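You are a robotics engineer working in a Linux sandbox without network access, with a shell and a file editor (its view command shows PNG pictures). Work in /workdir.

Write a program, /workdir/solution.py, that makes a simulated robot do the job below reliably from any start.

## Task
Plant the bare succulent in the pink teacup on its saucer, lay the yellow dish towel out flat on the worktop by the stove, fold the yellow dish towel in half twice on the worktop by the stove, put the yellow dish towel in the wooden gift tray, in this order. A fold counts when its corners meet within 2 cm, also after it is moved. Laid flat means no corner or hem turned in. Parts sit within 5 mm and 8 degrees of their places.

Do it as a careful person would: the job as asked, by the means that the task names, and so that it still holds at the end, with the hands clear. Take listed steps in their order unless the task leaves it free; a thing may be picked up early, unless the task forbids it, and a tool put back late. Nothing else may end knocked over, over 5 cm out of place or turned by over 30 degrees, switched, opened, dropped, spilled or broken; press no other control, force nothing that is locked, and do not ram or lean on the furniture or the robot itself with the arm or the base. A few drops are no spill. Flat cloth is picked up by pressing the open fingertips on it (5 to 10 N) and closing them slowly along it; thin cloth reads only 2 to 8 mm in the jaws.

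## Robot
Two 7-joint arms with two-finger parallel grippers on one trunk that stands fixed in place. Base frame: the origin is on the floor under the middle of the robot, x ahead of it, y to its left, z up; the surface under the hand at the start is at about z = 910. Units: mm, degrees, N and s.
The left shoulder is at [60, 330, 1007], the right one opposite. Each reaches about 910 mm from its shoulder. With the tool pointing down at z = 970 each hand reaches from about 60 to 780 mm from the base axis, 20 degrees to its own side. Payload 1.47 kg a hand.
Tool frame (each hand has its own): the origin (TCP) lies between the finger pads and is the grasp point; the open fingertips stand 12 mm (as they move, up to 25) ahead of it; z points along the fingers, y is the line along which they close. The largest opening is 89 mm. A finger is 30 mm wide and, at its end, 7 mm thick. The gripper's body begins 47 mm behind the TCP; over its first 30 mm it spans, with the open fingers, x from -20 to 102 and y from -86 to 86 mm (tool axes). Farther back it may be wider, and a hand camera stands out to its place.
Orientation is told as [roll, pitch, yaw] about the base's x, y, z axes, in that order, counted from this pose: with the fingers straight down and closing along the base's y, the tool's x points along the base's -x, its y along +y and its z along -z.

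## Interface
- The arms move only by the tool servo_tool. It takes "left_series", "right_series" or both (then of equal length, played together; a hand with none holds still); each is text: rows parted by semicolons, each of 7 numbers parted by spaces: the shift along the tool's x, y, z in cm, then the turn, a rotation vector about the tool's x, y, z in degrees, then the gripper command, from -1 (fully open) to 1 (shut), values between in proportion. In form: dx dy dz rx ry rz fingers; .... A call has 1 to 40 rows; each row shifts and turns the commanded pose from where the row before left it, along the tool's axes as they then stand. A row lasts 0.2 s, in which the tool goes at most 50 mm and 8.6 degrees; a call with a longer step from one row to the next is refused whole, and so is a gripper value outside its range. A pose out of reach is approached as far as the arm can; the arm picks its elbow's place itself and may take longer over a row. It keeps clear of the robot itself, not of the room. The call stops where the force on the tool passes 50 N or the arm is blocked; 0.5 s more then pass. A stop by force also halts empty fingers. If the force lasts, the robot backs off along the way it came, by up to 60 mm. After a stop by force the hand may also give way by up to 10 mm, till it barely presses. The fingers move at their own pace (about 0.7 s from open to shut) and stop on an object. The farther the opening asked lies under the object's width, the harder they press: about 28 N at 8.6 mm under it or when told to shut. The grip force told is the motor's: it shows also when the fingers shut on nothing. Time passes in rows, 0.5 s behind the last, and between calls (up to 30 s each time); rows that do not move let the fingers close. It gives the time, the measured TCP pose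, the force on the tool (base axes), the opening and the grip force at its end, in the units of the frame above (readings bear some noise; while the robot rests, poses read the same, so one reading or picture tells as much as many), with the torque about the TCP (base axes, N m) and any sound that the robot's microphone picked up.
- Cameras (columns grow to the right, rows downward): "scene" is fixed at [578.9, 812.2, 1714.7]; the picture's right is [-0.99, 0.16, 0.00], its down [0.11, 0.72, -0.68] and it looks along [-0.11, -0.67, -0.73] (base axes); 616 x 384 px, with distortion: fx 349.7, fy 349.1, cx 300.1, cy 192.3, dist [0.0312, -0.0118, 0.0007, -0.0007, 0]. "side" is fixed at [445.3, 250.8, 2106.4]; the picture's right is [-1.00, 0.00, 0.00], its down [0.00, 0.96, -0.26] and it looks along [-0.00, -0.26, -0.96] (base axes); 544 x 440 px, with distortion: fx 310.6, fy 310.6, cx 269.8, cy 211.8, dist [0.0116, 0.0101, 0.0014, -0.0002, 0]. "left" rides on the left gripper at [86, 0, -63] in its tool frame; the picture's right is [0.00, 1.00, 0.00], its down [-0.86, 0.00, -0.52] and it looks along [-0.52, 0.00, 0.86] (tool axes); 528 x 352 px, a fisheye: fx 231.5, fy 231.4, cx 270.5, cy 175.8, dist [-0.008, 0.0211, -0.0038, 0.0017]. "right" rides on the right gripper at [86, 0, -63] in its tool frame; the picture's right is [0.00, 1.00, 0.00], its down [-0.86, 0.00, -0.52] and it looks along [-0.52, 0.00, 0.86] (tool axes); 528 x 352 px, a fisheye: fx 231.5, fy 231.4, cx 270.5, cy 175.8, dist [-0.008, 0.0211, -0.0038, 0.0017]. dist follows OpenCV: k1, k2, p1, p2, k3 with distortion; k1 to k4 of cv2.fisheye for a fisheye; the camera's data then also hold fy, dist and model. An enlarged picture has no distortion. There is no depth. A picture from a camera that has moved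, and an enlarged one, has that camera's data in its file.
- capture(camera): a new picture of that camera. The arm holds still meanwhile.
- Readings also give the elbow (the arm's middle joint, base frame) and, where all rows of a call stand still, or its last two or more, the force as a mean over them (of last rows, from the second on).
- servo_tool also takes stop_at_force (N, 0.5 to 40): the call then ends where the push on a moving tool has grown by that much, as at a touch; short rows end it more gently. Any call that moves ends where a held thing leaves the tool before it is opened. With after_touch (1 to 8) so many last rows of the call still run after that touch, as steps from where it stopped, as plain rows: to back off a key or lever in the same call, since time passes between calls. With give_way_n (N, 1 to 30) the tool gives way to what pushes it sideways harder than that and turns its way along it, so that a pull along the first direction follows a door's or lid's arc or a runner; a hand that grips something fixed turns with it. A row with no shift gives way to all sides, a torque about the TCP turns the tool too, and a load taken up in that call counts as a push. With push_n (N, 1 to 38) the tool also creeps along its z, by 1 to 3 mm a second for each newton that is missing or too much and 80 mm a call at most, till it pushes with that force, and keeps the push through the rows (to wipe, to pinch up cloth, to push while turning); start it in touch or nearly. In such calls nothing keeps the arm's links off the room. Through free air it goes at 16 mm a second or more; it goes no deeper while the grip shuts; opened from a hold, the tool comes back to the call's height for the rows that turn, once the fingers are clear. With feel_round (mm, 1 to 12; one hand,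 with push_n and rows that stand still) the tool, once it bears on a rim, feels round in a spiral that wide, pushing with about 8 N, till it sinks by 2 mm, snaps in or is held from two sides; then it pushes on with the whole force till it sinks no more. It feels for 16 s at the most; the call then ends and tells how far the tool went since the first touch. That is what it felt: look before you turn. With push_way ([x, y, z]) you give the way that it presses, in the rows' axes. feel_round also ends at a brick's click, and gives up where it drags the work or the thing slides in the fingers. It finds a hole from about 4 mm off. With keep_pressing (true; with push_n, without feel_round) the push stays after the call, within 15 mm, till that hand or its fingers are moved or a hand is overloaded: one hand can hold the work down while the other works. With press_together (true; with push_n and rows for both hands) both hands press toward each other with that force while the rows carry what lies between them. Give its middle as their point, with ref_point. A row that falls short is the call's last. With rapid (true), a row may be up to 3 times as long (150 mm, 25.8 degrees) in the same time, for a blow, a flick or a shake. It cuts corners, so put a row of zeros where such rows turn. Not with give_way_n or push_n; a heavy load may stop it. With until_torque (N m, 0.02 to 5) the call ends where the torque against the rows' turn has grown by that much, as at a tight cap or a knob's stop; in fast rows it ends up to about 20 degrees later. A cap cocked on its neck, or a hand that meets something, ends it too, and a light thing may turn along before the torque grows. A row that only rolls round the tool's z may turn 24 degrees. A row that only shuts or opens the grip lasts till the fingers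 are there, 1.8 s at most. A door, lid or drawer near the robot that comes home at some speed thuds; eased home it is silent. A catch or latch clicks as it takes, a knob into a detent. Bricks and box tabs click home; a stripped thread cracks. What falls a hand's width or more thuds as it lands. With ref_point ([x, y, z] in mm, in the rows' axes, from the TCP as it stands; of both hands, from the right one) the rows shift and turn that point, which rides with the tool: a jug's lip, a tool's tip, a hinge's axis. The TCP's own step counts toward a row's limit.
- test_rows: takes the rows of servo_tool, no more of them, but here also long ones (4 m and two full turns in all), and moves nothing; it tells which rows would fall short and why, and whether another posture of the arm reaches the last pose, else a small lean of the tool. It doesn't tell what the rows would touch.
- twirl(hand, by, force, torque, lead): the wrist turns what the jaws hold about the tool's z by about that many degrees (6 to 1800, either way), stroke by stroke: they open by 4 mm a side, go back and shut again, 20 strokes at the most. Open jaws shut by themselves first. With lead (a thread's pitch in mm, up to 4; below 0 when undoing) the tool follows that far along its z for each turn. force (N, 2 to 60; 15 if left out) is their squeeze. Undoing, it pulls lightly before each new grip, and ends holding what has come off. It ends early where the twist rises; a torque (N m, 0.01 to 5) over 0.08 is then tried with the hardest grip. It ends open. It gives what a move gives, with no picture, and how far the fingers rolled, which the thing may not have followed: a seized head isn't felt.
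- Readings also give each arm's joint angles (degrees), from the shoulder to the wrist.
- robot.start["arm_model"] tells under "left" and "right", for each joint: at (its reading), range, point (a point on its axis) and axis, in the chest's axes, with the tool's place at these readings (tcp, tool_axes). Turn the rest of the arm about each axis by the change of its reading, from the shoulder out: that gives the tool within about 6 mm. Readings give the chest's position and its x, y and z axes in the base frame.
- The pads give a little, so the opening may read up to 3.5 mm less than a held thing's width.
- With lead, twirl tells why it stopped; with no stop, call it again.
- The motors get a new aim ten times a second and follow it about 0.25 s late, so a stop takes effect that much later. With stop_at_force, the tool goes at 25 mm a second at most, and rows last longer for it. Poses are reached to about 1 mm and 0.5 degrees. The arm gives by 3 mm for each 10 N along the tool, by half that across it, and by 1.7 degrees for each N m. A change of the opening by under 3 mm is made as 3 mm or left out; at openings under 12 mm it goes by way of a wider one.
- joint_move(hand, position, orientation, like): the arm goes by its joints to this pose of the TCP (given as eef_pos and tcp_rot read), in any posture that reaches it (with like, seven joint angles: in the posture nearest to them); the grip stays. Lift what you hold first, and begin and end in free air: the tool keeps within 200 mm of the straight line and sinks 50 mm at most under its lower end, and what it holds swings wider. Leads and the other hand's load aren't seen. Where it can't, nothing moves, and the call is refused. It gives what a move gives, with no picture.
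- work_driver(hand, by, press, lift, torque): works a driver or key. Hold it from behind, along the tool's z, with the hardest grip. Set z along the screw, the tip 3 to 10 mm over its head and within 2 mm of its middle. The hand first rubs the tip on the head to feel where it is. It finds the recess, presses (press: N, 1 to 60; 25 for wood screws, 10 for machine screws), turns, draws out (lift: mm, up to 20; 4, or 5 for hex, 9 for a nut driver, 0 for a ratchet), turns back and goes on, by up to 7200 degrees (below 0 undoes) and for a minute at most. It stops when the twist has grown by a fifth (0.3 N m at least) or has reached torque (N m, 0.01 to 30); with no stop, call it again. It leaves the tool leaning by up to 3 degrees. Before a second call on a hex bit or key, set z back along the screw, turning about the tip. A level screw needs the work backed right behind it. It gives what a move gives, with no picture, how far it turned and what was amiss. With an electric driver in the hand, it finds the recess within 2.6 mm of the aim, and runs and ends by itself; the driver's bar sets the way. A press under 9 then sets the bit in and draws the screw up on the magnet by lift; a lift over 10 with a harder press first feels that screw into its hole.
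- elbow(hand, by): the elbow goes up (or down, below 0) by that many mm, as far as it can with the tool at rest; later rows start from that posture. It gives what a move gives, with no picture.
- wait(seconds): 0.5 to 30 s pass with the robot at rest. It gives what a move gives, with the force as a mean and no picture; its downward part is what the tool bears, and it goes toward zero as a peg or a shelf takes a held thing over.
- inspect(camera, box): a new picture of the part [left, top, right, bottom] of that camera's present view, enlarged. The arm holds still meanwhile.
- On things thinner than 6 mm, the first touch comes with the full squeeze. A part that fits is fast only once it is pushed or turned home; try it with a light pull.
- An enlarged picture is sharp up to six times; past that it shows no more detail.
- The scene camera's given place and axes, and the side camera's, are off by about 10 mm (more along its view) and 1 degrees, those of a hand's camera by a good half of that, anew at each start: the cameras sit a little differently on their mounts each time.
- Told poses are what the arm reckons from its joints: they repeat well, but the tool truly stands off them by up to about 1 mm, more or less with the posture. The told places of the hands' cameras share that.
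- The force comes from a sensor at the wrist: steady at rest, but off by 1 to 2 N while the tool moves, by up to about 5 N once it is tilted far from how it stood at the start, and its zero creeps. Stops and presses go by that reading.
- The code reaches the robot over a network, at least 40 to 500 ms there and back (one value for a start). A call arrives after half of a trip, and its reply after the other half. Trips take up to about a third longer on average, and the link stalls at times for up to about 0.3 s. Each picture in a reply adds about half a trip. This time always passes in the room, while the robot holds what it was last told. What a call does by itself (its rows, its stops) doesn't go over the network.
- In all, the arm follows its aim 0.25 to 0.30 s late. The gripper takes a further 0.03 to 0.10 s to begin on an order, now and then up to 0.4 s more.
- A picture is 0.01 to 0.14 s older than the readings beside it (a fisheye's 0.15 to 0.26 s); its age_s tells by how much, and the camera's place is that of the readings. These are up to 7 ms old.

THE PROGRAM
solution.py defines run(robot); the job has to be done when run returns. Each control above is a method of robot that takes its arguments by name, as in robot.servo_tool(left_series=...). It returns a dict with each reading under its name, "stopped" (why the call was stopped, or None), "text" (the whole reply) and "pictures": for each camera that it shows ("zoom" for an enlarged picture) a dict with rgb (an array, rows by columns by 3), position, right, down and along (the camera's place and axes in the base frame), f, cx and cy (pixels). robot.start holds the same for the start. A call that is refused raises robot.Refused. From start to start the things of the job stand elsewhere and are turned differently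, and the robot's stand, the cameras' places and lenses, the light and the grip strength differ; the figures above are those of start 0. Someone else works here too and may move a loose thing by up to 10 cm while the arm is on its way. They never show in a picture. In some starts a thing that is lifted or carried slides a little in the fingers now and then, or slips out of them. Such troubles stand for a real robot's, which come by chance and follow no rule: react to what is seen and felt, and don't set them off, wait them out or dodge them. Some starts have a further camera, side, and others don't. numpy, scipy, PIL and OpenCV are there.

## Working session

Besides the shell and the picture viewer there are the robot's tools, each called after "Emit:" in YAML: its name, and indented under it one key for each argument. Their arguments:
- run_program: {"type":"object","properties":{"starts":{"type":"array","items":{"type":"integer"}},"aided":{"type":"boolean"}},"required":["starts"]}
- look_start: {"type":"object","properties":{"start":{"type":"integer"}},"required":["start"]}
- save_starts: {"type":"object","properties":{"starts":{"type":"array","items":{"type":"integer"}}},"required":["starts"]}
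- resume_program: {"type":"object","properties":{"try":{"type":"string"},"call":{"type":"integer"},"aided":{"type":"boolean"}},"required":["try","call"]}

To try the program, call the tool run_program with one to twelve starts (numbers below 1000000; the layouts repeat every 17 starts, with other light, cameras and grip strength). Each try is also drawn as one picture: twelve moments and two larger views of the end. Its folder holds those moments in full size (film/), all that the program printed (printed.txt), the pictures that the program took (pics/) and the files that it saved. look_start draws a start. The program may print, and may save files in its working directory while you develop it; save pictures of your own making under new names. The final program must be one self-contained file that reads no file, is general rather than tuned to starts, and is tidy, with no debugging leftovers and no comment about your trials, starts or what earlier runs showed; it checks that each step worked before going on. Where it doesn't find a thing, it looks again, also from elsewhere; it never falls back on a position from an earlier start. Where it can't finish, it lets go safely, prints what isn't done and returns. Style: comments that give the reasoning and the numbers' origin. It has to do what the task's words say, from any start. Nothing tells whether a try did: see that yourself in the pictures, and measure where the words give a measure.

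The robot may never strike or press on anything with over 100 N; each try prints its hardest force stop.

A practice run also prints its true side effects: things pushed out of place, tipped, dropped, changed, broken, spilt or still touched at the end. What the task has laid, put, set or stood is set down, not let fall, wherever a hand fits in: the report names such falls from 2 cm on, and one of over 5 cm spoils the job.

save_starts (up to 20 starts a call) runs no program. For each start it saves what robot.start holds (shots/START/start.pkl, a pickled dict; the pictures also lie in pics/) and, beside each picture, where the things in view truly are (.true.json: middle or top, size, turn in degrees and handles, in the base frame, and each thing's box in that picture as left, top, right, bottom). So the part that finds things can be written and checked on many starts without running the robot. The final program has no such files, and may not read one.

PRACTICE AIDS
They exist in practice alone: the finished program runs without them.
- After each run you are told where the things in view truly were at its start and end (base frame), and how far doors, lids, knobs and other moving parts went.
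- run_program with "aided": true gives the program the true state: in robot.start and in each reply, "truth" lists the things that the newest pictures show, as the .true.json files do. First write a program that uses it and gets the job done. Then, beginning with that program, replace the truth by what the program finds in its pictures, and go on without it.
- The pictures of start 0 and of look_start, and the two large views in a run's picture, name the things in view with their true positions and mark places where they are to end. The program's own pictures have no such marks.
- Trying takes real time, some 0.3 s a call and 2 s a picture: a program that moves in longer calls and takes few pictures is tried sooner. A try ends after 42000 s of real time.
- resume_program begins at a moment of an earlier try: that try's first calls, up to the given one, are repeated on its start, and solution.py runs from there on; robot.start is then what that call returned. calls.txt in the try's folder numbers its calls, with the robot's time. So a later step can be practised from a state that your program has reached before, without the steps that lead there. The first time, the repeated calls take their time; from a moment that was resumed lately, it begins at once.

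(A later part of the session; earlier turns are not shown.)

```bash
cd /workdir && cat src/g_fold.py src/j_main.py
```

```text
OVERHANG = 22.0  # of a hem past the worktop's front: more would droop out of the finger's way
DEPTH = 21.0     # of that hem in the jaws, whose pads end just short of the worktop
INSET = 25.0     # from the towel's side to a finger's middle
STAGGER = 4.5    # of the first fold's layers, which the outer one loses round the second fold
LIFT = 45.0      # of a fold's path over the line along which limp cloth would hang plumb


def turned(xy, about, degrees):
    cos, sin = way(degrees)
    return about + np.array([[cos, -sin], [sin, cos]]) @ (np.asarray(xy[:2]) - about)


def splay(hand, out):
    """The sideways lean of a hand this far out on its own side. It keeps the wrist, 250 mm behind
    the fingertips, from 85 to 150 mm out: clear of the other wrist and of its own shoulder."""
    return np.array([0.0, SIDE[hand] * np.degrees((out - np.clip(out, 85, 150)) / 250)])


def on_pad(end, yaw, lean, width):
    """The leaning pose in which the lower finger's pad ends at this point."""
    pose = Pose(end, yaw, lean, width)
    _, across, along = pose.axes.T
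    return pose.but(p=end - tips_ahead(width) * along + np.sign(across[2]) * width / 2 * across)


class Folder(Unfolder):
    """Smooths, folds and carries the opened towel. A pinch would leave a pleat and take one
    layer only, so from here on a hem is slid over the worktop's front and held by its faces."""

    def __init__(self, arms, eyes):
        super().__init__(arms, eyes)
        self.cloth = self.patch = None  # the newest overview, and the figure that fits it
        self.span = 0.0                 # between the hands on a hem
        self.lane = 0.0                 # the y at which it fits crosswise between tray and saucer
        self.smoothed = 0               # how often it has been laid anew or turned since it was unfolded
        self.relaid = 0                 # how often it has been laid anew since it was turned
        self.folds = 0                  # how many neat folds it was last seen to have

    def feel_front(self):
        """The pictures give the worktop's front to about 5 mm, and the fingers have to pass it by
        as little. So a fingertip feels for it, in the posture in which it takes a hem."""
        arms = self.arms
        pose = lambda dx, z: on_pad(at((self.front + dx, 130), TABLE + z), INWARD["left"], (35, 0), OPEN)
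        self.go({"left": pose(-17, 120)})
        arms.move({"left": pose(-17, -12)})
        arms.move({"left": pose(15, -12)}, speed=10, stop_at_force=3)
        met, error = arms.now["stopped"], arms.place("left")[0] - pose(0, -12).p[0]
        arms.move({"left": [pose(-17, -12), pose(-17, 120)]})
        if not met or abs(error) > 10:
            raise Again("the worktop's front was not felt where it shows")
        self.eyes.front += error

    def measure(self, half=300):
        self.cloth = self.overview(half)
        self.patch = Patch(self.cloth)
        return self.patch

    def slide(self, poses, about, turn, goal):
        """Presses open fingertips on the towel and moves it as a whole: turned about a point,
        which goes to the goal. The layers hold on to each other better than to the worktop."""
        arms = self.arms
        self.go(poses)
        for hand in poses:
            arms.touch(hand, 40)
        pressed = {hand: arms.aim[hand].shifted(-3 * UP) for hand in poses}  # about 10 N
        arms.move({hand: [pose.but(p=at(turned(pose.p, about, turn * s) + s * (goal - about), pose.p[2]),
                                   yaw=pose.yaw + turn * s) for s in np.linspace(0, 1, 4)]
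                   for hand, pose in pressed.items()}, speed=80, turn_rate=25)
        arms.move({hand: arms.aim[hand].shifted(50 * UP) for hand in poses})

    def turn_open(self, by):
        """Turns the open towel under both hands. Crosswise it lies close to the worktop's front,
        where its corners pass the tray and the saucer."""
        centre = self.patch.centre
        self.xy = np.array([self.front + 257, 0] if self.patch.crosswise else [self.front + 162, self.lane])
        self.slide({hand: Pose(at(centre + SIDE[hand] * 110 * way(90 - by / 2), TABLE + 42),
                               INWARD[hand] - by / 2 - SIDE[hand] * 25) for hand in HANDS}, centre, by, self.xy)

    def turn_folded(self, by):
        """Turns the folded towel under one hand, unless a short side faces the robot already."""
        if self.patch.crosswise:
            self.xy = np.array([self.front + 217, 0.0])
            self.slide({"left": Pose(at(self.patch.centre, TABLE + 42), 180 - by / 2)}, self.patch.centre, by, self.xy)
            self.measure(230)

    @property
    def y(self):
        return self.lane if self.patch.crosswise else 0.0

    def overhang(self):
        """Slides the towel till its front hem sticks out over the worktop's front. The hem may be
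        bowed, so it counts where the fingers will take it."""
        ends, inward, along = self.patch.hems[0], way(-self.patch.slant), way(90 - self.patch.slant)
        offsets = self.cloth.ring - ends[:, None]
        ends = ends + np.outer([(near[np.abs(near @ along) < INSET + 15] @ inward).min() for near in offsets], inward)
        middle, width, turn = ends.mean(0), dist(*ends), 90 - heading(ends[0] - ends[1])
        out = np.clip(width / 2 - 45, 55, 140)
        self.slide({hand: Pose(at(turned(middle + (90, SIDE[hand] * out), middle, -turn), TABLE + 42),
                               INWARD[hand] - turn, splay(hand, out)) for hand in HANDS},
                   middle, turn, np.array([self.front - OVERHANG, self.y]))
        self.span = width - 2 * INSET

    def corner(self, hand, guess, sense):
        """The lying layer's corner on this hand's side, seen from where the hand stands: the near
        one (sense 1) or the far one (-1). It is told from its two edges, clear of the fingers."""
        view = self.eyes.close_up(hand, at(guess, TABLE), 90)
        cloth = Cloth(self.eyes, view, Sheet.around(guess, 100, 1.0))
        inward = np.array([sense, -SIDE[hand]])
        ring = cloth.ring * inward
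        if not cloth.found:
            raise Again("a corner is not where it should be")
        corner = ring[np.argmin(ring.sum(1))]
        for axis, marks in ((0, (4, 8, 12, 16, 20)), (1, (28, 32, 36, 40, 44))):
            strips = [ring[np.abs(ring[:, 1 - axis] - corner[1 - axis] - mark) < 3, axis] for mark in marks]
            corner[axis] = np.median([strip.min() for strip in strips if len(strip)] or corner[axis])
        return corner * inward

    def corners(self, x, sense=1):
        half = self.span / 2 + INSET
        corners = np.array([self.corner(hand, np.array([x, self.y + SIDE[hand] * half]), sense) for hand in HANDS])
        if abs(dist(*corners) - 2 * half) > 35 or np.abs(corners[:, 0] - x).max() > 60:
            raise Again("a corner is not where it should be")
        return corners

    def hem(self, xy, z, lean=35.0, skew=0.0, width=0.0):
        """Both hands on a hem whose middle is at xy, z above the worktop. The fingers lean along
        the heading skew, square to the hem. On a long hem the cameras ride on the inside, where
        they meet neither the shoulders nor the succulent."""
        poses = {}
        for hand in HANDS:
            end = at(xy + SIDE[hand] * self.span / 2 * way(skew + 90), TABLE + z)
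            yaw = INWARD[OTHER[hand] if self.patch.crosswise else hand] + skew
            tilt = turned((lean, 0) + splay(hand, self.span / 2 + SIDE[hand] * self.y), np.zeros(2), skew)
            tilt = raised(hand, on_pad(end, yaw, tilt, width).shifted(10 * UP)).lean
            poses[hand] = on_pad(end, yaw, tilt, width)
        return poses

    def take_hem(self):
        """Takes the overhanging hem at both corners."""
        arms, front = self.arms, self.front
        self.through(self.hem((front - 5, self.y), 120, width=OPEN))
        corners = self.corners(front - OVERHANG)
        if corners[:, 0].max() > front - 5:  # a drooping corner looks up to 15 mm shorter
            raise Again("the hem does not stick out far enough")
        y, self.span = corners[:, 1].mean(), dist(*corners) - 2 * INSET
        # The lower fingers go down outside the hem, in under it, and up with it. They start below
        # the 30 mm slab, so they pass its lower edge wider than its upper one.
        self.through(*[self.hem((front + dx, y), z, width=OPEN) for dx, z in ((-32, 20), (-32, -35), (-6, -35))])
        self.through(self.hem((front - 2, y), 7, width=OPEN), speed=60)
        self.through(*[self.hem((front - 2, y), 7, width=w) for w in (70, 52, 36, 22, 10, 0, 0)])
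        # Two layers read 2.4 mm or more and four 4.3. One that drops out is hidden under the rest,
        # but takes 1 mm off the reading.
        self.held, self.thinnest = dict.fromkeys(HANDS, 0.0), (0.0, 2.2, 3.8)[self.folds]
        self.through(self.hem((front + 7, y), 70))
        # The corners slide inward on the rising fingers, so the hem is drawn straight again.
        before = dist(arms.place("left"), arms.place("right"))
        self.span += 36
        self.through(self.hem((front + 7, y), 70), speed=9, stop_at_force=2.0)
        self.span += dist(arms.place("left"), arms.place("right")) - before - 36 - 5

    def comb(self, length, depth):
        """Hangs the towel beyond the worktop's front, so that its end is drawn up over that edge
        and lands flat instead of tucking under."""
        self.through(*[self.hem((self.front + dx, self.y), z, 20) for dx, z in
                       ((7, length + 15), (-43, length + 15), (-43, length - depth))], speed=170)

    def let_go(self, *steps):
        """Opens and draws the lower fingers out from under the hem, by hem()'s arguments."""
        self.held = {}
        self.through(*[self.hem(*step) for step in steps], speed=70)

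    def lay_again(self):
        """Turns the towel end for end; what was turned in at the far end hangs free and falls flat."""
        length = SHORT if self.patch.crosswise else LONG
        far = self.front + length + 22
        low = 13 if self.patch.crosswise else 8  # splayed fingers need more height
        self.overhang()
        self.take_hem()
        self.comb(length - 20, 0.44 * length)
        self.through(*[self.hem((far - back * length, self.y), low + 2 + up * length, lean)
                       for back, up, lean in ((0.74, 0.42, 20), (0.23, 0.13, 0), (0, 0, -8))], speed=140)
        self.let_go(*[((far + on, self.y), low + up, -8, 0, width) for on, up, width in
                      ((0, 2, 25), (0, 0, 50), (0, 0, 50), (40, 0, 50), (40, 72, 50))])
        self.xy = np.array([far + 12 - length / 2, self.y])

    def lay_hem(self, xy, z, lean, skew, back):
        self.let_go(*[(xy - by * way(skew), z + up, lean, skew, width) for by, up, width in
                      ((0, 0, 12), (0, 0, 24), (0, 0, 24), (back, 3, 24), (back + 5, 70, 24))])

    def whole_hems(self):
        """For the front, right, far and left side of a towel that is at least half open, whether it
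        is as long as a hem. A flap along a neighbouring side takes 30 mm or more off it."""
        limits = np.roll([(SHORT - 23, SHORT + 30), (LONG - 50, LONG + 30)] * 2, int(self.patch.crosswise), 0)
        return [self.cloth.area > LONG * SHORT / 2 and low < dist(*hem) < high
                for hem, (low, high) in zip(self.patch.hems, limits)]

    def lies(self, hand, corner):
        """Whether this corner lies out flat. One that stands up shows only from right above, where
        it blunts the smoothed outline from about 105 degrees to about 135."""
        self.arms.travel({OTHER[hand]: parked(OTHER[hand])})
        return any(dist(tip.xy, corner) < 40 for tip in self.look(hand, corner, 90, 220).tips(120))

    def press_down(self, hand, corner):
        """A front corner that has been pinched may stay standing up, and the jaws would then fold
        it in. It is tipped over outward and pressed down."""
        u = way(-self.patch.slant - SIDE[hand] * 45)
        yaw = wrist_yaw(hand, corner, heading(u) - SIDE[hand] * 90)
        sweep = [Pose(at(corner + along * u, TABLE + tips_ahead(0) + z), yaw, width=0)
                 for along, z in ((75, 40), (75, 12), (25, 13), (18, 7))]
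        self.arms.travel({OTHER[hand]: parked(OTHER[hand])})
        self.go({hand: sweep[0]})
        self.arms.move({hand: sweep[1:]}, speed=45)
        self.arms.touch(hand, 15)

    def is_flat(self):
        """Whether the outline is the towel's full rectangle, lengthwise, and all corners lie. The
        least corner or hem that the cloth turns in takes 20 mm off it; it is good to about 5."""
        if self.measure().crosswise or not self.whole_hems()[0]:
            return False
        standing = [(hand, end) for hand, end in zip(HANDS, self.patch.hems[0]) if not self.lies(hand, end)]
        for hand, end in standing:
            if end[0] > self.front + 10:  # the fingers need worktop under them
                self.press_down(hand, end)
        if standing:
            self.measure()
        # By the wall there is no room to press a corner; laid anew, it comes to the front.
        unsure = standing + list(zip(HANDS, self.patch.hems[2][::-1]))
        errors = np.sort(self.patch.sides) - 5 - (SHORT, SHORT, LONG, LONG)
        flat = self.patch.flaw < 12 and np.abs(errors).max() < 12 and all(self.lies(*corner) for corner in unsure)
        self.arms.travel({"right": parked("right")})
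        return flat

    def flatten(self):
        """Lays the towel anew by a whole hem, which is first turned to the front; a flap along a
        long side opens only when it hangs crosswise. A towel with no whole hem is unfolded."""
        front, right, far, left = self.whole_hems()
        enough = (1 if right and left else 2) if self.patch.crosswise else 3
        self.smoothed += 1
        if self.smoothed > 10 or not (front or right or far or left):
            self.smoothed = self.relaid = 0
            self.unfold(self.cloth)
        elif front and self.relaid < enough:
            self.relaid += 1
            self.lay_again()
        else:
            self.relaid = 0
            self.turn_open(90 if left and (self.patch.crosswise or not right) else -90)

    def lay_flat(self):
        persist(self.flatten, self.put_down, self.is_flat, tries=30)

    def has_folds(self, folds, slack=0.0):
        """Whether the outline is that of so many neat folds. Each layer adds about 3 mm to it.
        Corners that miss by 20 mm along the last fold's way add 10 more, and sideways 20."""
        halved, whole = (LONG / 2, SHORT) if folds == 1 else (SHORT / 2, LONG / 2)
        excess = np.sort(self.patch.sides) - (halved, halved, whole, whole) - 3 * 2 ** folds
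        return self.patch.flaw < 16 + slack and excess.min() > -22 and (excess - slack < (10, 10, 18, 18)).all()

    def fold(self):
        """Takes the front hem and lays its corners on the two that lie. The open towel's far end is
        too far for that, so it is first hung and trailed out, and the fold comes back toward the
        robot. The second fold goes straight over, which leaves the lying layers on each other."""
        self.turn_folded(90)
        self.overhang()
        self.take_hem()
        # x is where the lying corners will be, and sense the way from them to the crease.
        length, x, sense = (SHORT, self.front + 262, -1) if self.folds else (LONG, self.front + 92, 1)
        free, rise = length - DEPTH, length / 2 - DEPTH
        if not self.folds:
            self.comb(free, 60)
            self.through(self.hem((self.front - 43 + 0.5 * free, 0), 0.55 * free, 20),
                         self.hem((x + 0.8 * free, 0), 0.3 * free, 20), speed=140)
        self.through(self.hem((x + sense * (length / 2 + 15), 0), rise - 15, 5 * sense), speed=140)
        ends = self.corners(x, sense) + (sense * (DEPTH + 3), 0)  # the outline is 3 mm too wide
        end, skew = ends.mean(0) - (0, 0 if self.folds else STAGGER), heading(ends[0] - ends[1]) - 90
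        u = sense * way(skew)
        # The cloth bows out on its way down, and a crease stays where it first forms. On a lower
        # path it would form past the middle, and the upper half would drag the lower one along.
        self.through(*[self.hem(end + to_go * u, z, lean * sense, skew) for to_go, z, lean in
                       ((rise - LIFT / 2, rise + LIFT / 2, 5), (30, 30 + LIFT, 35), (0, 15, 45))], speed=100)
        self.lay_hem(end, 15, 45 * sense, skew, 45 * sense)
        self.xy = end + (length / 4 - 25) * u
        self.measure(230)
        if not self.has_folds(self.folds + 1):
            raise Again("the fold's corners do not meet")
        self.folds += 1

    def put_in(self, tray):
        """Hangs the twice folded towel by the edge that has its corners, and lays it in the tray
        from the far wall toward the near one."""
        self.turn_folded(-90)
        self.overhang()
        self.arms.travel({"right": parked("right")})
        tray.slide_to(*LOADING)
        self.take_hem()
        self.folds = 0  # once it is over the tray, it can only be picked up as a heap
        free, u = LONG / 2 - DEPTH + 2, way(tray.heading)
        over = lambda along, z, lean: self.hem(tray.xy + along * u, z, lean, tray.heading)
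        self.through(self.hem((300, 0), free + 70), over(135, free + 70, 35), speed=150)
        self.through(over(130, free + 20, 35), over(60, free - 30, 35), over(-45, 60, 28), speed=100)
        # Below the rim the hands feel their way, in case the tray has been moved meanwhile.
        self.through(over(-79, 25, 22), stop_at_force=8)
        if self.arms.now["stopped"]:
            raise Again("a hand met the tray")
        self.lay_hem(tray.xy - 79 * u, 25, 22, tray.heading, 18)
        self.xy = tray.xy
        self.measure(230)
        # The tray's walls are 7 mm thick.
        if tray.outside(self.patch.corners - tray.xy, tray.heading).max() > -5:
            raise Again("the towel is not wholly in the tray")
        if not self.has_folds(2, slack=10):  # against the light wood the outline is less sure
            raise Again("the folds have come apart")


STEPS = ("plant the succulent in the teacup on its saucer", "lay the towel out flat",
         "fold the towel in half twice", "put the towel in the gift tray",
         "slide the gift tray back to its place")


class Job:
    """The steps in their order, with a note of those that have been seen to hold."""

    def __init__(self, robot):
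        self.arms = Arms(robot)
        self.eyes = Eyes(self.arms)
        self.towel = Folder(self.arms, self.eyes)
        self.views = self.planter = self.tray = None
        self.done = dict.fromkeys(STEPS, False)

    def plant(self):
        self.views = self.eyes.survey()
        self.arms.travel({"left": parked("left")})
        self.planter = Planter(self.arms, self.eyes, self.views)
        self.planter.make_room()
        self.planter.run()
        self.done[STEPS[0]] = True

    def clear_lane(self):
        """Makes the strip of worktop straight ahead ready for the towel."""
        self.arms.travel({"right": parked("right")})
        self.tray = Tray(self.arms, self.eyes, self.views)
        # The hand's body passes over the tray's rim, but not over the succulent.
        self.towel.others = {self.tray: 45, self.planter.plant: 120}
        self.towel.lane = np.clip(self.planter.saucer.xy[1] + 65 + LONG / 2, -40, 10)
        self.tray.make_room(self.towel.lane)
        persist(self.towel.feel_front, self.towel.put_down, tries=3)

    def pack(self):
        """The towel's steps. After a mishap they go on from the folds that it still has."""
        towel = self.towel
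        self.tray.make_room(towel.lane)
        if towel.folds:
            towel.measure()
        if not (towel.folds and towel.has_folds(towel.folds)):
            towel.folds, self.done[STEPS[2]] = 0, False
            towel.lay_flat()
            self.done[STEPS[1]] = True
        while towel.folds < 2:
            towel.fold()
        self.done[STEPS[2]] = True
        towel.put_in(self.tray)
        self.done[STEPS[3]] = True

    def tray_back(self):
        self.tray.slide_to(*self.tray.home)
        self.done[STEPS[4]] = True

    def check_plant(self):
        """Someone may have touched it meanwhile. Within the task's 5 mm and the view's error it
        is left alone."""
        self.arms.travel({"left": parked("left")})
        if not self.planter.planted(6.0):
            self.done[STEPS[0]] = False
            self.planter.run()
            self.done[STEPS[0]] = True


def run(robot):
    job = Job(robot)

    def attempt(step):
        """Does a step, and lets go if it cannot be finished."""
        try:
            return step() or True
        except (Again, Failed, robot.Refused) as trouble:
            print("Stopped:", trouble)
            with suppress(robot.Refused):
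                if job.planter and job.planter.holding():
                    job.planter.let_go()
                job.towel.put_down()
            return False

    if attempt(job.plant) and attempt(job.clear_lane):
        attempt(lambda: persist(job.pack, job.towel.put_down, tries=6))
        attempt(job.tray_back)
        attempt(job.check_plant)
        attempt(job.towel.put_down)
    missing = [step for step in STEPS if not job.done[step]]
    print("Not done: " + "; ".join(missing) if missing else "The job is done.")
```

```bash
cd /workdir && cat src/f_towel.py src/d_cloth.py
```

```text
LONG, SHORT = 450.0, 315.0  # the towel's sides, measured on its outline


def tips_ahead(width):
    """How far the fingertips stand ahead of the TCP at this opening (the fingers swing on
    links); felt by touching the worktop."""
    return np.interp(width, [0, 20, 40, 50, 60, 76, 89], [24.3, 24.8, 23.6, 22.5, 20.7, 16.7, 11.8])


class Pinch:
    """Where and how the jaws gather the cloth. steady is the level direction toward the
    finger that is to stay in place, so that the rest of the towel is not dragged along."""

    def __init__(self, xy, yaw, width, inward, steady=(0.0, 0.0)):
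        self.xy, self.yaw, self.width = np.array(xy, float), yaw, width
        self.inward, self.steady = inward, np.array(steady, float)

    @classmethod
    def across(cls, tip, depth=18.0, width=46.0):
        """Closes across the tip: it takes up least cloth, but some tips only buckle downward."""
        return cls(tip.xy + depth * way(tip.inward), tip.inward, width, tip.inward)

    @classmethod
    def deep(cls, tip):
        return cls.across(tip, 30, 80)

    @classmethod
    def along(cls, tip, hem):
        """Closes along a hem, from just outside the corner to 60 mm in, the fingers' 30 mm
        wholly on the cloth: that raises a pleat at any corner."""
        u, normal = way(tip.hems[hem]), tip.hems[hem] + (-90 if hem else 90)
        return cls(tip.xy + 25 * u + 15 * way(normal), normal, 70.0, tip.inward, u)


class Unfolder:
    """Opens the towel out on the strip of worktop straight ahead, where both hands reach."""

    def __init__(self, arms, eyes):
        self.arms, self.eyes = arms, eyes
        self.others = {}                  # the things beside that strip, and the berth that each needs
        self.xy = np.array([510.0, 0.0])  # where to look for the towel first: the strip's middle
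        self.held = {}                    # per holding hand: the corner's inward heading, from the yaw
        self.thinnest = 0.0               # the least opening at which the jaws have all their layers

    @property
    def front(self):
        return self.eyes.front

    def look(self, hand, xy, half, height):
        target = at(xy, TABLE)
        self.arms.travel({hand: vantage(hand, target, INWARD[hand], height)})
        return Cloth(self.eyes, self.eyes.close_up(hand, target, half), Sheet.around(xy, half, 1.0))

    def overview(self, half=300):
        """The whole towel, seen from over its middle, wherever it lies."""
        self.arms.travel({"right": parked("right")})
        for _ in range(4):
            guess, cloth = self.xy, self.look("left", self.xy, half, 460)
            if not cloth.found:
                seen = (Cloth(self.eyes, view, self.eyes.worktop) for view in sweep(self.eyes))
                cloth = next((cloth for cloth in seen if cloth.found), None)
                if cloth is None:
                    raise Failed("the towel was not found")
                self.arms.travel({"right": parked("right")})
            self.xy = cloth.sheet.xy[cloth.mask].mean(0)
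            if dist(self.xy, guess) < 30:
                break
        return cloth

    def go(self, goals):
        if not self.arms.travel(goals):
            raise Again(self.arms.now["stopped"] or "a pose was out of reach")

    def holds(self, hand):
        # A pleat reads 2 mm and more in the jaws, a single layer a little over 1.
        return hand in self.held and self.arms.opening(hand) > 0.7

    def carry(self, goals, **options):
        """A move that ends the step if a hand loses the cloth or does not get near its goal."""
        arms = self.arms
        goals = {hand: [raised(hand, pose) for pose in poses] for hand, poses in goals.items()}
        arms.move(goals, **options)
        stopped = arms.now["stopped"]
        if not all(map(self.holds, self.held)):
            raise Again("the towel slipped out")
        if any(arms.opening(hand) < self.thinnest for hand in self.held):
            raise Again("a layer of the towel slipped out")
        if stopped and "stop_at_force" not in options:
            raise Again(stopped)
        if not stopped and any(dist(arms.place(hand), poses[-1].p) > 25 for hand, poses in goals.items()):
            raise Again("a pose was out of reach")

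    def through(self, *stations, **options):
        self.carry({hand: [poses[hand] for poses in stations] for hand in HANDS}, **options)

    def pinch(self, hand, pinch):
        """Pinches the cloth up and lifts it a little; True if the hand holds it."""
        arms = self.arms
        # Of the two ways round, the one that leaves the wrist room to face the other hand later.
        from_stop = SIDE[hand] * (heading(pinch.xy - SHOULDER[hand]) - pinch.yaw) % 360
        yaw = pinch.yaw + (0 if 20 < from_stop < 240 else 180)
        # The fingertips feel their way down from above the tray's rim, which is 40 mm high.
        pose = in_reach(hand, Pose(at(pinch.xy, TABLE + 50), wrist_yaw(hand, pinch.xy, yaw), width=pinch.width))
        above = pose.shifted(-tips_ahead(pinch.width) * pose.axes[:, 2])
        self.go({hand: above})
        if not arms.touch(hand, 60) or above.p[2] - arms.place(hand)[2] < 20:
            return False
        # The arm gives 3 mm for 10 N, so 2.2 mm below the touch presses with about 7 N.
        arms.move({hand: [arms.aim[hand].but(width=w).shifted(
            at(pinch.steady * (pinch.width - w) / 2, tips_ahead(w) - tips_ahead(pinch.width) - 2.2))
            for w in pinch.width * np.r_[1, np.linspace(1, 0, 7)]]})
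        arms.move({hand: arms.aim[hand].but(width=0).shifted(35 * UP)})
        if arms.opening(hand) > 1.7:
            self.held[hand], self.thinnest = wrap(pinch.inward - arms.aim[hand].yaw), 0.0
        else:
            self.release(hand)
        return hand in self.held

    def release(self, *hands, width=60.0):
        for hand in hands:
            self.held.pop(hand, None)
        self.arms.move({hand: self.arms.aim[hand].but(width=width) for hand in hands}, least_rows=2)

    def put_down(self):
        """Lays what still hangs from a hand back on the worktop, and parks the hands."""
        arms = self.arms
        holder = next(filter(self.holds, HANDS), None)
        free = [hand for hand in HANDS if hand != holder]
        self.release(*free)
        arms.travel({hand: parked(hand) for hand in free})
        if holder:
            pose, y = arms.aim[holder].but(lean=(0, 0)), SIDE[holder] * 90
            path = [raised(holder, pose.but(p=p, yaw=yaw)) for p, yaw in (
                (at(pose.p, 1450), pose.yaw), ((420, -y, 1450), INWARD[holder]), ((450, y, 960), INWARD[holder]))]
            arms.move({holder: path})
            self.release(holder)
            arms.travel({holder: parked(holder)})
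            self.xy = np.array([440.0, 0.0])

    def take_tip(self, hand, near, *styles):
        """Looks closely at the tip near that place and pinches it, in each style in turn; gives
        the tip, or None."""
        for style in styles:
            tips = [tip for tip in self.look(hand, near, 100, 200).tips() if dist(tip.xy, near) < 60]
            if not tips:
                break
            tip = min(tips, key=lambda tip: dist(tip.xy, near))
            if self.pinch(hand, style(tip)):
                return tip
            near = tip.xy
        return None

    def take_heap(self, cloth):
        """One hand takes the place that sticks out farthest, which is at or near a corner."""
        hand = "left" if self.xy[1] > -160 else "right"
        self.arms.travel({OTHER[hand]: parked(OTHER[hand])})
        # The hand needs worktop under its fingers, and room for its body beside them.
        near, far = self.front + 30, self.eyes.wall - 120
        tips = [tip for tip in cloth.tips() if near < tip.xy[0] < far and abs(tip.xy[1]) < 250
                and dist(tip.xy, SHOULDER[hand]) > 250
                and all(thing.outside(Pinch.across(tip).xy - thing.xy, thing.heading) > berth
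                        for thing, berth in self.others.items())]
        tips.sort(key=lambda tip: 0.3 * (tip.angle + dist(tip.xy, SHOULDER[hand])) - dist(tip.xy, self.xy))
        middle = Pinch((np.clip(self.xy[0], near + 15, far), self.xy[1]), INWARD[hand], 80, 0)
        if not (any(self.take_tip(hand, tip.xy, Pinch.across, Pinch.deep) for tip in tips[:2])
                or self.pinch(hand, middle)):
            raise Again("the towel could not be picked up")
        self.held[hand] = 0.0  # a bunched grip has no way that it must face
        return hand

    def facing(self, hand, xy, inward):
        """The yaw that points the held corner's cloth this way, as far as the wrist allows."""
        out = heading(np.asarray(xy[:2]) - SHOULDER[hand])
        return float(np.clip(180 + wrap(inward - self.held[hand] - 180), out + 20, out + 340))

    def trail(self, holder):
        """Hangs the towel from one hand and trails it along the worktop, which lays its lowest
        corner out; gives that corner's place and the length that hung. Held by one hand only, it
        stays well over the worktop, so that a slip does not put it on the floor."""
        arms, taker, side = self.arms, OTHER[holder], SIDE[holder]
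        start, u = np.array([self.front + 135, -side * 180]), way(side * 42)
        hold = Pose(at(start, 1480), self.facing(holder, start, INWARD[holder]), width=0)
        watch = Pose((330, start[1] - side * 260, 1150), INWARD[taker], (0, side * 60))
        up = arms.aim[holder].but(p=at(arms.aim[holder].p, 1300), lean=(0, 0))
        self.carry({holder: [up, hold], taker: [parked(taker), watch]})
        view = self.eyes.snap(taker, lowest=0.5)  # the towel shows between the fingers
        hanging = Cloth(self.eyes, view, Sheet((120, 880), (620, 1450), 2.0, True), start[1])
        # Should its colour not show against the window, it counts as hanging by its long side.
        length = hold.p[2] - hanging.ring[:, 1].min() if hanging.found else LONG
        low = TABLE + max(length - 190, 80)
        self.carry({holder: [Pose(at(start + along * u, z), self.facing(holder, start, heading(-u)), width=0)
                             for along, z in ((0, min(TABLE + length + 15, 1480)), (190, low + 20), (400, low))]})
        # With 190 mm to spare, the tip lies about 280 mm behind the hand.
        cloth = self.look(taker, start + 150 * u, 260, 400)
        if not cloth.found:
            raise Again("the towel's tip does not show on the worktop")
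        return cloth.ring[np.argmin(cloth.ring @ u)], length

    def abreast(self, x, z, span, facing=0.0, lean=0.0):
        """Both hands side by side. Each corner points at the other hand, turned by facing toward
        the robot; close together, the wrists clear each other only within 40 degrees of INWARD."""
        poses, most = {}, 40 if facing else 180
        for hand in HANDS:
            xy = (x, SIDE[hand] * span / 2)
            yaw = np.clip(self.facing(hand, xy, INWARD[hand] - SIDE[hand] * facing),
                          INWARD[hand] - most, INWARD[hand] + most)
            poses[hand] = in_reach(hand, Pose(at(xy, z), yaw, (lean, 0), 0), 0.0)
        return poses

    def tauten(self, x, z, least, most, facing=0.0):
        """Draws the hands apart till the cloth pulls; gives how far apart they are then."""
        self.through(self.abreast(x, z, least, facing))
        self.through(self.abreast(x, z, most, facing), stop_at_force=2.5)
        return dist(self.arms.place("left"), self.arms.place("right"))

    def take_diagonal(self, cloth):
        """Hand over hand to two opposite corners: whatever the towel hangs by, its lowest point
        is a corner, and from a corner it is the opposite one. Gives the span between the hands."""
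        holder = self.take_heap(cloth)
        for _ in range(4):
            taker = OTHER[holder]
            near, length = self.trail(holder)
            hem = 0 if taker == "right" else 1  # the one that keeps the wrist from its stops
            tip = self.take_tip(taker, near, lambda tip: Pinch.along(tip, hem) if tip.square else Pinch.across(tip),
                                lambda tip: Pinch.along(tip, 1 - hem))
            if not tip:
                continue
            span = self.tauten(470, 1250, max(length - 160, 220), 590)
            # The diagonal is 549 mm, of which each pinch takes up about 20. A tip that is not
            # square may be a fold beside the corner, so more is asked of it.
            if span > (495 if tip.square else 520):
                return span
            self.through(self.abreast(470, 1250, max(span - 100, 220)))
            self.release(holder)
            holder = taker
        raise Again("two opposite corners were not found")

    def take_short_edge(self, span):
        """Lays the towel down doubled along its diagonal. Each free corner then sticks out as a
        tip, and shares a short edge with the nearer end; the upper flap's pair is taken."""
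        self.through(self.abreast(560, 1170, span - 4), self.abreast(310, 960, span - 4))
        self.release("right")
        cloth = self.look("right", (470, 0), 280, 360)
        flaps = {}
        for hand in HANDS:
            end = (310, SIDE[hand] * span / 2)
            tips = [tip for tip in cloth.tips() if tip.xy[0] > 400 and 200 < dist(tip.xy, end) < 345]
            if tips:
                flaps[hand] = max(tips, key=lambda tip: tip.xy[0])
        if not flaps:
            raise Again("the doubled towel shows no corner")
        # The flaps' patterns lie 20 degrees apart, and where they overlap the upper one's shows.
        shown = cloth.weave((440, np.mean([tip.xy[1] for tip in flaps.values()]) * (len(flaps) - 1)), 40)
        keeper = min(flaps, key=lambda hand: abs(wrap(4 * (
            cloth.weave(flaps[hand].xy + 50 * way(flaps[hand].inward), 40) - shown))))
        if keeper == "right":
            self.release("left")
            self.arms.travel({"left": parked("left")})
            ring = self.look("right", (320, -200), 170, 300).ring
            if not (len(ring) and self.take_tip("right", ring[ring[:, 1].argmin()], Pinch.across, Pinch.deep)):
                raise Again("the doubled towel's end could not be pinched")
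        # Closing along the long hem, the jaws raise their pleat along the edge that is held, where
        # it pulls out again. Along the towel's side it would topple into a flap.
        hem = 1 - HANDS.index(keeper)
        if not self.take_tip(OTHER[keeper], flaps[keeper].xy, lambda tip: Pinch.along(tip, hem),
                             lambda tip: Pinch.along(tip, 1 - hem)):
            raise Again("a corner could not be pinched")

    def spread(self):
        """Lifts the short edge, lets the far hem hang past the worktop's front and draws the
        towel back up over that edge, which smooths it."""
        arms = self.arms
        self.through({hand: arms.aim[hand].shifted(120 * UP) for hand in HANDS})
        span = self.tauten(400, 1430, 190, 330, 45) - 4
        self.through(*[self.abreast(self.front + dx, z, span, 45, lean) for dx, z, lean in (
            (-18, 1410, 30), (-33, 1240, 15), (137, 1150, 0), (367, 1000, 0), (479, 945, 0))], speed=180)
        self.release(*HANDS, width=70)
        arms.travel({hand: arms.aim[hand].but(p=at(arms.aim[hand].p, CRUISE)) for hand in HANDS})
        self.xy = np.array([self.front + 267, 0.0])

    def unfold(self, cloth):
        self.take_short_edge(self.take_diagonal(cloth))
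        self.spread()


def gap_to(mask, step):
    """Each cell's distance from the mask, mm."""
    return cv2.distanceTransform((~mask).astype(np.uint8), cv2.DIST_L2, cv2.DIST_MASK_PRECISE) * step


def closed(mask, radius, step):
    return gap_to(gap_to(mask, step) > radius, step) > radius - step


def opened(mask, radius, step):
    return ~closed(~mask, radius, step)


def largest(mask):
    labels, count = ndimage.label(mask)
    return labels == 1 + np.argmax(np.bincount(labels.ravel(), minlength=2)[1:]) if count else mask


def outline(mask, sheet):
    """The mask's outer edge, anticlockwise from above, a point every 2 mm."""
    contours, _ = cv2.findContours(mask.astype(np.uint8), cv2.RETR_EXTERNAL, cv2.CHAIN_APPROX_NONE)
    ring = sheet.point(max(contours, key=len)[:, 0, ::-1])
    ring = ndimage.gaussian_filter1d(ring, 1.0, axis=0, mode="wrap")
    if cv2.contourArea(ring.astype(np.float32), True) < 0:
        ring = ring[::-1]
    ring = np.vstack([ring, ring[:1]])
    run = np.r_[0, np.cumsum(np.linalg.norm(np.diff(ring, axis=0), axis=1))]
    return np.array([np.interp(np.arange(0, run[-1], 2.0), run, v) for v in ring.T]).T


class Tip:
    """A pointed place of the towel's outline. Its two hems leave it along the headings
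    hems[0] and hems[1]; the cloth lies anticlockwise from the first."""

    def __init__(self, xy, hems):
        self.xy, self.hems = np.array(xy, float), tuple(hems)
        self.angle = (hems[1] - hems[0]) % 360
        self.inward = hems[0] + self.angle / 2
        self.square = 72 < self.angle < 108  # as a corner of the cloth is, unless it is folded


class Cloth:
    """The towel's outline in one view, laid out on a sheet at the given level."""

    def __init__(self, eyes, view, sheet, level=TABLE + 2):
        self.sheet, self.view, self.level, step = sheet, view, level, sheet.step
        light, red, yellow, self.seen = eyes.tones(view, sheet, level)
        # The checks measure about 1 in green over blue and 0.1 in red over green; the tray's
        # wood has 0.25 and 0.13. Red is the first to be overexposed, and then tells nothing.
        washed = light > np.log(225)
        checks = self.seen & (yellow - 2 * red > 0.3) & (yellow > 0.45) & ((red > -0.15) | washed)
        checks = ndimage.binary_opening(checks, iterations=max(1, round(1.5 / step)))
        away = gap_to(checks, step)
        # The bands between them, and along some hems, are 14 mm wide, no darker than the
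        # checks, less red than wood and warmer than glare; the worktop is half as bright.
        blur = lambda layer: cv2.GaussianBlur(layer.astype(np.float32), (0, 0), 12 / step)
        shade = blur(light * checks) / np.maximum(blur(checks), 1e-6)
        shade = np.maximum(shade, np.sum(light * checks) / max(checks.sum(), 1) - 0.15)
        glaring = shade > np.log(205)
        bands = (light > shade - np.where(glaring, 0.12, 0.3)) & (yellow - 3 * red > 0.03)
        bands &= (yellow + red > -0.13) | washed & glaring
        # The worktop's front has a white trim, from which only a band's tint of 0.28 tells it.
        body = closed(checks | bands & (yellow > 0.15) & (away < 16), 9, step)
        bands &= (sheet.xy[..., 0] > eyes.front + 25) & (away < 22)
        # The marble's white veins are narrower than a band with the checks behind it.
        body |= opened(ndimage.binary_fill_holes(closed(body | bands, 1.5 * step, step)), 7, step)
        body = ndimage.binary_opening(body & self.seen, iterations=max(1, round(1.5 / step)))
        self.mask = ndimage.binary_fill_holes(largest(closed(body, 4, step)))
        self.area = self.mask.sum() * step ** 2
        self.yellow, self.found = yellow, self.area > 2000  # a few checks at least
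        self.ring = outline(self.mask, sheet) if self.found else np.zeros((0, 2))

    def tips(self, widest=130):
        """The outline's corners of under so many degrees that lie well inside the view."""
        ring, found = self.ring, []
        if len(ring) < 60:
            return found
        ahead, behind = np.roll(ring, -14, 0) - ring, np.roll(ring, 14, 0) - ring
        angle = np.degrees(np.arctan2(*behind.T[::-1]) - np.arctan2(*ahead.T[::-1])) % 360
        clear = self.sheet.read(gap_to(~np.pad(self.seen[1:-1, 1:-1], 1), self.sheet.step), ring) > 5
        for i in np.flatnonzero((angle == ndimage.minimum_filter1d(angle, 21, mode="wrap"))
                                & (angle < widest) & clear):
            lines = []
            for sign in (1, -1):
                arm = ring[(i + sign * np.arange(3, 26)) % len(ring)]
                along = np.linalg.svd(arm - arm.mean(0))[2][0]
                lines.append((arm.mean(0), along * np.sign(along @ (arm[-1] - arm[0]))))
            (p, u), (q, v) = lines
            meet = p + u * np.linalg.lstsq(np.c_[u, -v], q - p, rcond=None)[0][0]
            found.append(Tip(meet if dist(meet, ring[i]) < 8 else ring[i], (heading(u), heading(v))))
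        return found

    def weave(self, xy, radius):
        """The heading of the pattern's bands round a place, to a quarter turn."""
        near = np.linalg.norm(self.sheet.xy - xy, axis=-1) < radius
        near &= gap_to(~self.mask, self.sheet.step) > 4
        gx, gy = np.gradient(cv2.GaussianBlur(self.yellow, (0, 0), 1.5 / self.sheet.step))
        slope = (gx + 1j * gy)[near]
        return float(np.degrees(np.angle(np.sum(slope ** 4 / (np.abs(slope) ** 2 + 1e-12)))) / 4)


class Patch:
    """The four-sided figure that fits the towel's outline, its corners anticlockwise. flaw is
    how far its border strays from the outline: a turned-in corner or a flap shows there."""

    def __init__(self, cloth):
        ring = cloth.ring
        box = cv2.boxPoints(cv2.minAreaRect(ring.astype(np.float32))).astype(float)
        box = box[np.argsort([heading(p - box.mean(0)) for p in box])]
        lines = []
        for a, b in zip(box, np.roll(box, -1, 0)):
            u, length = unit(b - a), dist(a, b)
            along, inside = (ring - a) @ u, (ring - a) @ (-u[1], u[0])
            marks = np.linspace(0.15, 0.85, 15) * length
            edge = [inside[np.abs(along - mark) < 4].min() for mark in marks]
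            slope, offset = theilslopes(edge, marks)[:2]
            lines.append((a + offset * np.array([-u[1], u[0]]), u + slope * np.array([-u[1], u[0]])))
        self.corners = np.array([p + u * np.linalg.solve(np.c_[u, -v], q - p)[0]
                                 for (p, u), (q, v) in zip(np.roll(lines, 1, 0), lines)])
        self.centre = self.corners.mean(0)
        self.edges = np.roll(self.corners, -1, 0) - self.corners
        self.sides = np.linalg.norm(self.edges, axis=1)
        border = self.corners + np.linspace(0, 1, 120)[:, None, None] * self.edges
        self.flaw = cdist(border.reshape(-1, 2), ring).min(1).max()
        # The side that faces the robot, whether it is a long one, and the turn that squares it.
        front = np.argmin(self.edges[:, 1] / self.sides)
        self.crosswise = self.sides[front] + self.sides[front - 2] > self.sides.sum() / 2
        self.slant = wrap(-90 - heading(self.edges[front]))
        self.hems = [self.hem(ring, i) for i in np.roll(range(4), -front)]

    def hem(self, ring, i):
        """A side's ends, left and right as seen from outside. Where more than a small corner is
        missing, it ends where the outline leaves it."""
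        a, u = self.corners[i], unit(self.edges[i])
        along, inside = (ring - a) @ u, np.abs((ring - a) @ (-u[1], u[0]))
        along = along[inside < inside.min() + 20]
        return np.array([corner if cdist([corner], ring).min() < 32 else a + end * u
                         for corner, end in ((a, along.min()), (a + self.edges[i], along.max()))])
```

```bash
cd /workdir && python3 t45.py 53; grep -h -o ">> f[12][a-zA-Z]*(.*" runs/070_start*/log.txt; ls runs | tail -30
```

```text
053_start1   seen [  -1    1   -4   -1] drag [   5    1   -6    0] laid [   0    2   -5    3] gap [  -5    1    1    3] z [   1    1] w [ 316  316] held [   2    0] 6
053_start10  seen [  -1    0   -5   -2] drag [  -4    0   -3    1] laid [  -9   -2  -12    0] gap [  -5   -2   -9   -1] z [   1    1] w [ 316  311] held [   0    1] 8
053_start12  seen [  -2    0   -4    0] drag [   1    1   -8    1] laid [   0    1  -16    2] gap [  -1    0   -8    1] z [   1    1] w [ 316  312] held [   1    1] 7
053_start13  seen [  -1    2   -2    1] drag [   3    1   -8    1] laid [   1    3  -12    7] gap [  -2    2   -4    6] z [   1    1] w [ 317  311] held [   0    0] 12
053_start15  seen [  -2    4   -6    1] drag [   0    1   -4    0] laid [  -5    2   -9    2] gap [  -5    1   -5    2] z [   1    1] w [ 314  308] held [   1    0] 9
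053_start16  seen [  -1    1   -4   -4] drag [  -4    0   -2   -1] laid [ -11   -2   -6    0] gap [  -7   -2   -4    1] z [   3   10] w [ 313  308] held [   0    1] 11
053_start2   seen [  -3    3   -5   -0] drag [  -2    0   -5    1] laid [  -8    4  -11    8] gap [  -6    4   -6    7] z [   1    1] w [ 317  308] held [   0    1] 9
053_start4   seen [  -7    4   -5    4] drag [  -8    0   -3   -1] laid [ -12    1  -11    2] gap [  -4    1   -8    3] z [   9    1] w [ 316  314] held [   1    2] 17
053_start6   seen [  -1    3   -3    3] drag [   4    0   -9    1] laid [   3   10  -12    7] gap [  -1   10   -3    6] z [   2    1] w [ 312  310] held [   1    0] 6
053_start8   seen [  -2    0   -1   -1] drag [   4   -1   -6    0] laid [  -1    5   -6    5] gap [  -5    6    0    5] z [   1    1] w [ 316  312] held [   1    2] 6
053_start9   seen [  -1    2   -4   -2] drag [   0    1   -5    0] laid [  -1    0  -10    0] gap [  -1   -1   -5    0] z [   1    1] w [ 316  312] held [  -1   -1] 7
056_start17  seen [   0    2   -3    2] drag [   8    1  -10    0] laid [   5    3  -11    1] gap [  -3    2   -1    1] z [   1    4] w [ 315  312] held [   1    0] 6
056_start19  seen [  -3    2   -6   -2] drag [   5    0   -5    1] laid [  -2   -1   -6    0] gap [  -7   -1   -1   -1] z [   1    1] w [ 315  311] held [   1    0] 17
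056_start20  seen [  -1    4   -2    2] drag [  10    1  -15    0] laid [   6   -8  -21    9] gap [  -4   -9   -6    9] z [   1    1] w [ 315  299] held [   1   -1] 20
056_start22  seen [  -1    4   -7    2] drag [   6    1  -10    0] laid [   5    4  -15    5] gap [  -1    3   -5    5] z [   1    1] w [ 315  309] held [   2    2] 10
056_start23  seen [  -2    2   -6    1] drag [  -1    1   -5    1] laid [ -13   -9  -10    3] gap [ -12  -10   -5    2] z [   1    3] w [ 316  300] held [   0    1] 20
056_start24  seen [  -2    2   -4    1] drag [   4    0   -6    0] laid [  -1   -1   -5    3] gap [  -5   -1    1    3] z [   1    1] w [ 316  306] held [   2    1] 16
056_start25  seen [   3    5   -2    4] drag [   5    1   -6    0] laid [   3    1   -7    0] gap [  -2    0   -1    0] z [   1    1] w [ 312  308] held [   1    0] 7
056_start26  seen [  -4    0   -7   -2] drag [   0    1   -3    0] laid [  -5   -4   -7   -4] gap [  -5   -5   -4   -4] z [   1    1] w [ 314  311] held [   1    0] 7
056_start28  seen [  -0    3   -6   -1] drag [   8    0  -11    0] laid [   4   -2  -11    3] gap [  -4   -2    0    3] z [   1    1] w [ 315  307] held [   0    0] 7
056_start31  seen [  -2   -1   -4   -3] drag [   1   -1    0   -1] laid [  -1   -7   -4   -8] gap [  -2   -6   -4   -7] z [   1    3] w [ 313  309] held [   1    0] 12
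056_start32  seen [   0    3   -3   -1] drag [   7    0   -7    0] laid [   3    1   -6    4] gap [  -4    1    1    4] z [   1    1] w [ 315  306] held [   0    0] 6
056_start33  seen [   2    2   -4    1] drag [   2    0   -6    0] laid [  -1   -6   -9   -4] gap [  -3   -6   -3   -4] z [   1    1] w [ 315  310] held [   1    0] 8
064_start72  seen [  -2    1   -5   -3] drag [   0    0   -1    1] laid [  -3    0   -5   -6] gap [  -3    0   -4   -7] z [   3    1] w [ 310  313] held [  -1    0] 6
065_start58  seen [  -4    1   -7   -3] drag [   3    0   -5    0] laid [ -10   -6   -5   -3] gap [ -13   -6    0   -3] z [   4    6] w [ 316  310] held [   0    1] 20
070_start0   seen [  -3    3   -4    0] drag [   5    2   -6    0] laid [  -9   -3   -7   -3] gap [ -14   -5   -1   -3] z [   1    1] w [ 312  311] held [   1    0] 20
070_start1   seen [  -3    2   -4   -2] drag [  -1    0   -2    0] laid [  -5   -3   -4   -2] gap [  -4   -3   -2   -2] z [   2    1] w [ 317  314] held [   1    0] 6
070_start11  seen [   1    2   -7   -4] drag [   9    0  -13    0] laid [   6    0  -12    0] gap [  -3    0    1    0] z [   1    9] w [ 313  310] held [   1   -1] 9
070_start13  seen [  -1    1   -1    0] drag [   6    0   -4    1] laid [  -5   -6   -1   -3] gap [ -11   -6    3   -4] z [   1    1] w [ 318  311] held [  -1    0] 20
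070_start2   seen [  -2    4   -6   -1] drag [   4    0   -6    0] laid [   0    0   -5    1] gap [  -4    0    1    1] z [   1    1] w [ 314  307] held [   1    0] 8
070_start5   seen [   0   -3   -8    3] drag [   2    0   -3    0] laid [   3  -10   -7   -5] gap [   1  -10   -4   -5] z [   1    5] w [ 315  313] held [   1   -3] 13
070_start6   seen [  -1   -2   -4   -0] drag [  -1    0   -3    0] laid [  -3   -8   -7   -3] gap [  -2   -8   -4   -3] z [   1    1] w [ 317  309] held [   0   -1] 12
070_start77  seen [  -5    1   -6   -2] drag [   0    0    0    0] laid [  -2   -4   -1   -7] gap [  -2   -4   -1   -7] z [   1    1] w [ 314  313] held [  -1    0] 8
071_start1   seen [  -2   -2   -4   -4] drag [  -2    0    0    0] laid [  -7   -8    2   -5] gap [  -5   -8    2   -5] z [   1    1] w [ 314  309] held [   1    0] 10
071_start11  seen [   2    1   -1   -2] drag [   7    1   -9   -1] laid [   6   -2   -6    2] gap [  -1   -3    3    3] z [   1    1] w [ 316  304] held [   0    0] 8
071_start12  seen [  -9    4   -2    1] drag [  -2    1   -5    1] laid [  -6    1   -4    3] gap [  -4    0    1    2] z [  11    1] w [ 314  307] held [   0    0] 10
071_start13  seen [  -0    2   -2    2] drag [   5    1   -9   -1] laid [   7   -3    3    4] gap [   2   -4   12    5] z [   1    2] w [ 316  308] held [   1    0] 16
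071_start14  seen [  -4    1  -10   -5] drag [   2    0   -2    0] laid [  -3   -4   -4   -3] gap [  -5   -4   -2   -3] z [   1    1] w [ 313  308] held [   1    1] 15
071_start2   seen [  -2    2   -8   -2] drag [   1    1   -5    1] laid [  -7   -3   -9    2] gap [  -8   -4   -4    1] z [   1    1] w [ 317  302] held [  -1   -1] 20
071_start3   seen [  -1    3   -6   -3] drag [   5    0   -7    0] laid [  -7   -9   -5   -4] gap [ -12   -9    2   -4] z [   1    5] w [ 314  307] held [  -3    1] 20
071_start7   seen [  -9    6   -3    0] drag [  -2    1    0    0] laid [  -4   -1    6    1] gap [  -2   -2    6    1] z [  12    1] w [ 314  309] held [  -1   -1] 13
[-1.9, 1.9, -4.6, -0.5, 2.3, 0.4, -5.4, 0.1, -2.2, -1.8, -7.1, 0.4, -4.5, -2.2, -1.7, 0.3, 1.9, 1.9, 314.9, 309.1, 0.4, 0.1]
[2.5, 1.8, 2.1, 2.2, 3.9, 0.6, 3.5, 0.6, 5.3, 4.3, 5.0, 4.1, 3.6, 4.3, 3.9, 4.0, 2.6, 2.1, 1.7, 3.5, 1.0, 0.9]
>> f1ok(233,322,7)[3/14]
>> f2ok(165,232,7)[4/16/6/24/9/22]
>> f2ok(167,238,8)[3/14/4/19/7/17]
>> f1ok(229,324,5)[3/5]
>> f2ok(166,238,8)[3/6/1/6/3/6]
>> f2ok(170,236,5)[4/7/1/6/5/7]
>> f1ok(233,325,5)[2/3]
>> f2ok(165,239,6)[3/6/12/8/11/7]
>> f2ok(172,241,11)[5/6/11/10/13/6]
>> f1ok(236,327,9)[6/12]
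>> f2ok(163,236,10)[8/10/8/25/17/17]
>> f2ok(168,243,10)[7/4/7/17/14/10]
>> f1ok(233,326,6)[2/4]
>> f2ok(165,240,7)[4/10/12/7/10/4]
>> f2ok(169,238,7)[3/8/10/6/10/4]
>> f1ok(231,321,8)[15/6]
>> f2ok(165,234,6)[2/5/6/5/7/3]
>> f2ok(170,237,6)[2/7/6/4/8/3]
>> f1ok(229,321,6)[13/5]
>> f2ok(168,236,8)[3/5/3/6/5/5]
>> f2ok(170,236,4)[4/5/2/5/5/6]
>> f1ok(232,326,6)[7/6]
>> f2ok(168,235,5)[6/8/11/2/10/7]
>> f2ok(170,236,5)[7/9/9/1/9/8]
068_start1
068_start10
068_start11
068_start12
068_start2
068_start3
068_start8
068_start9
069_start10
069_start11
069_start3
069_start4
069_start5
069_start8
070_start0
070_start1
070_start11
070_start13
070_start2
070_start5
070_start6
070_start77
071_start1
071_start11
071_start12
071_start13
071_start14
071_start2
071_start3
071_start7
```

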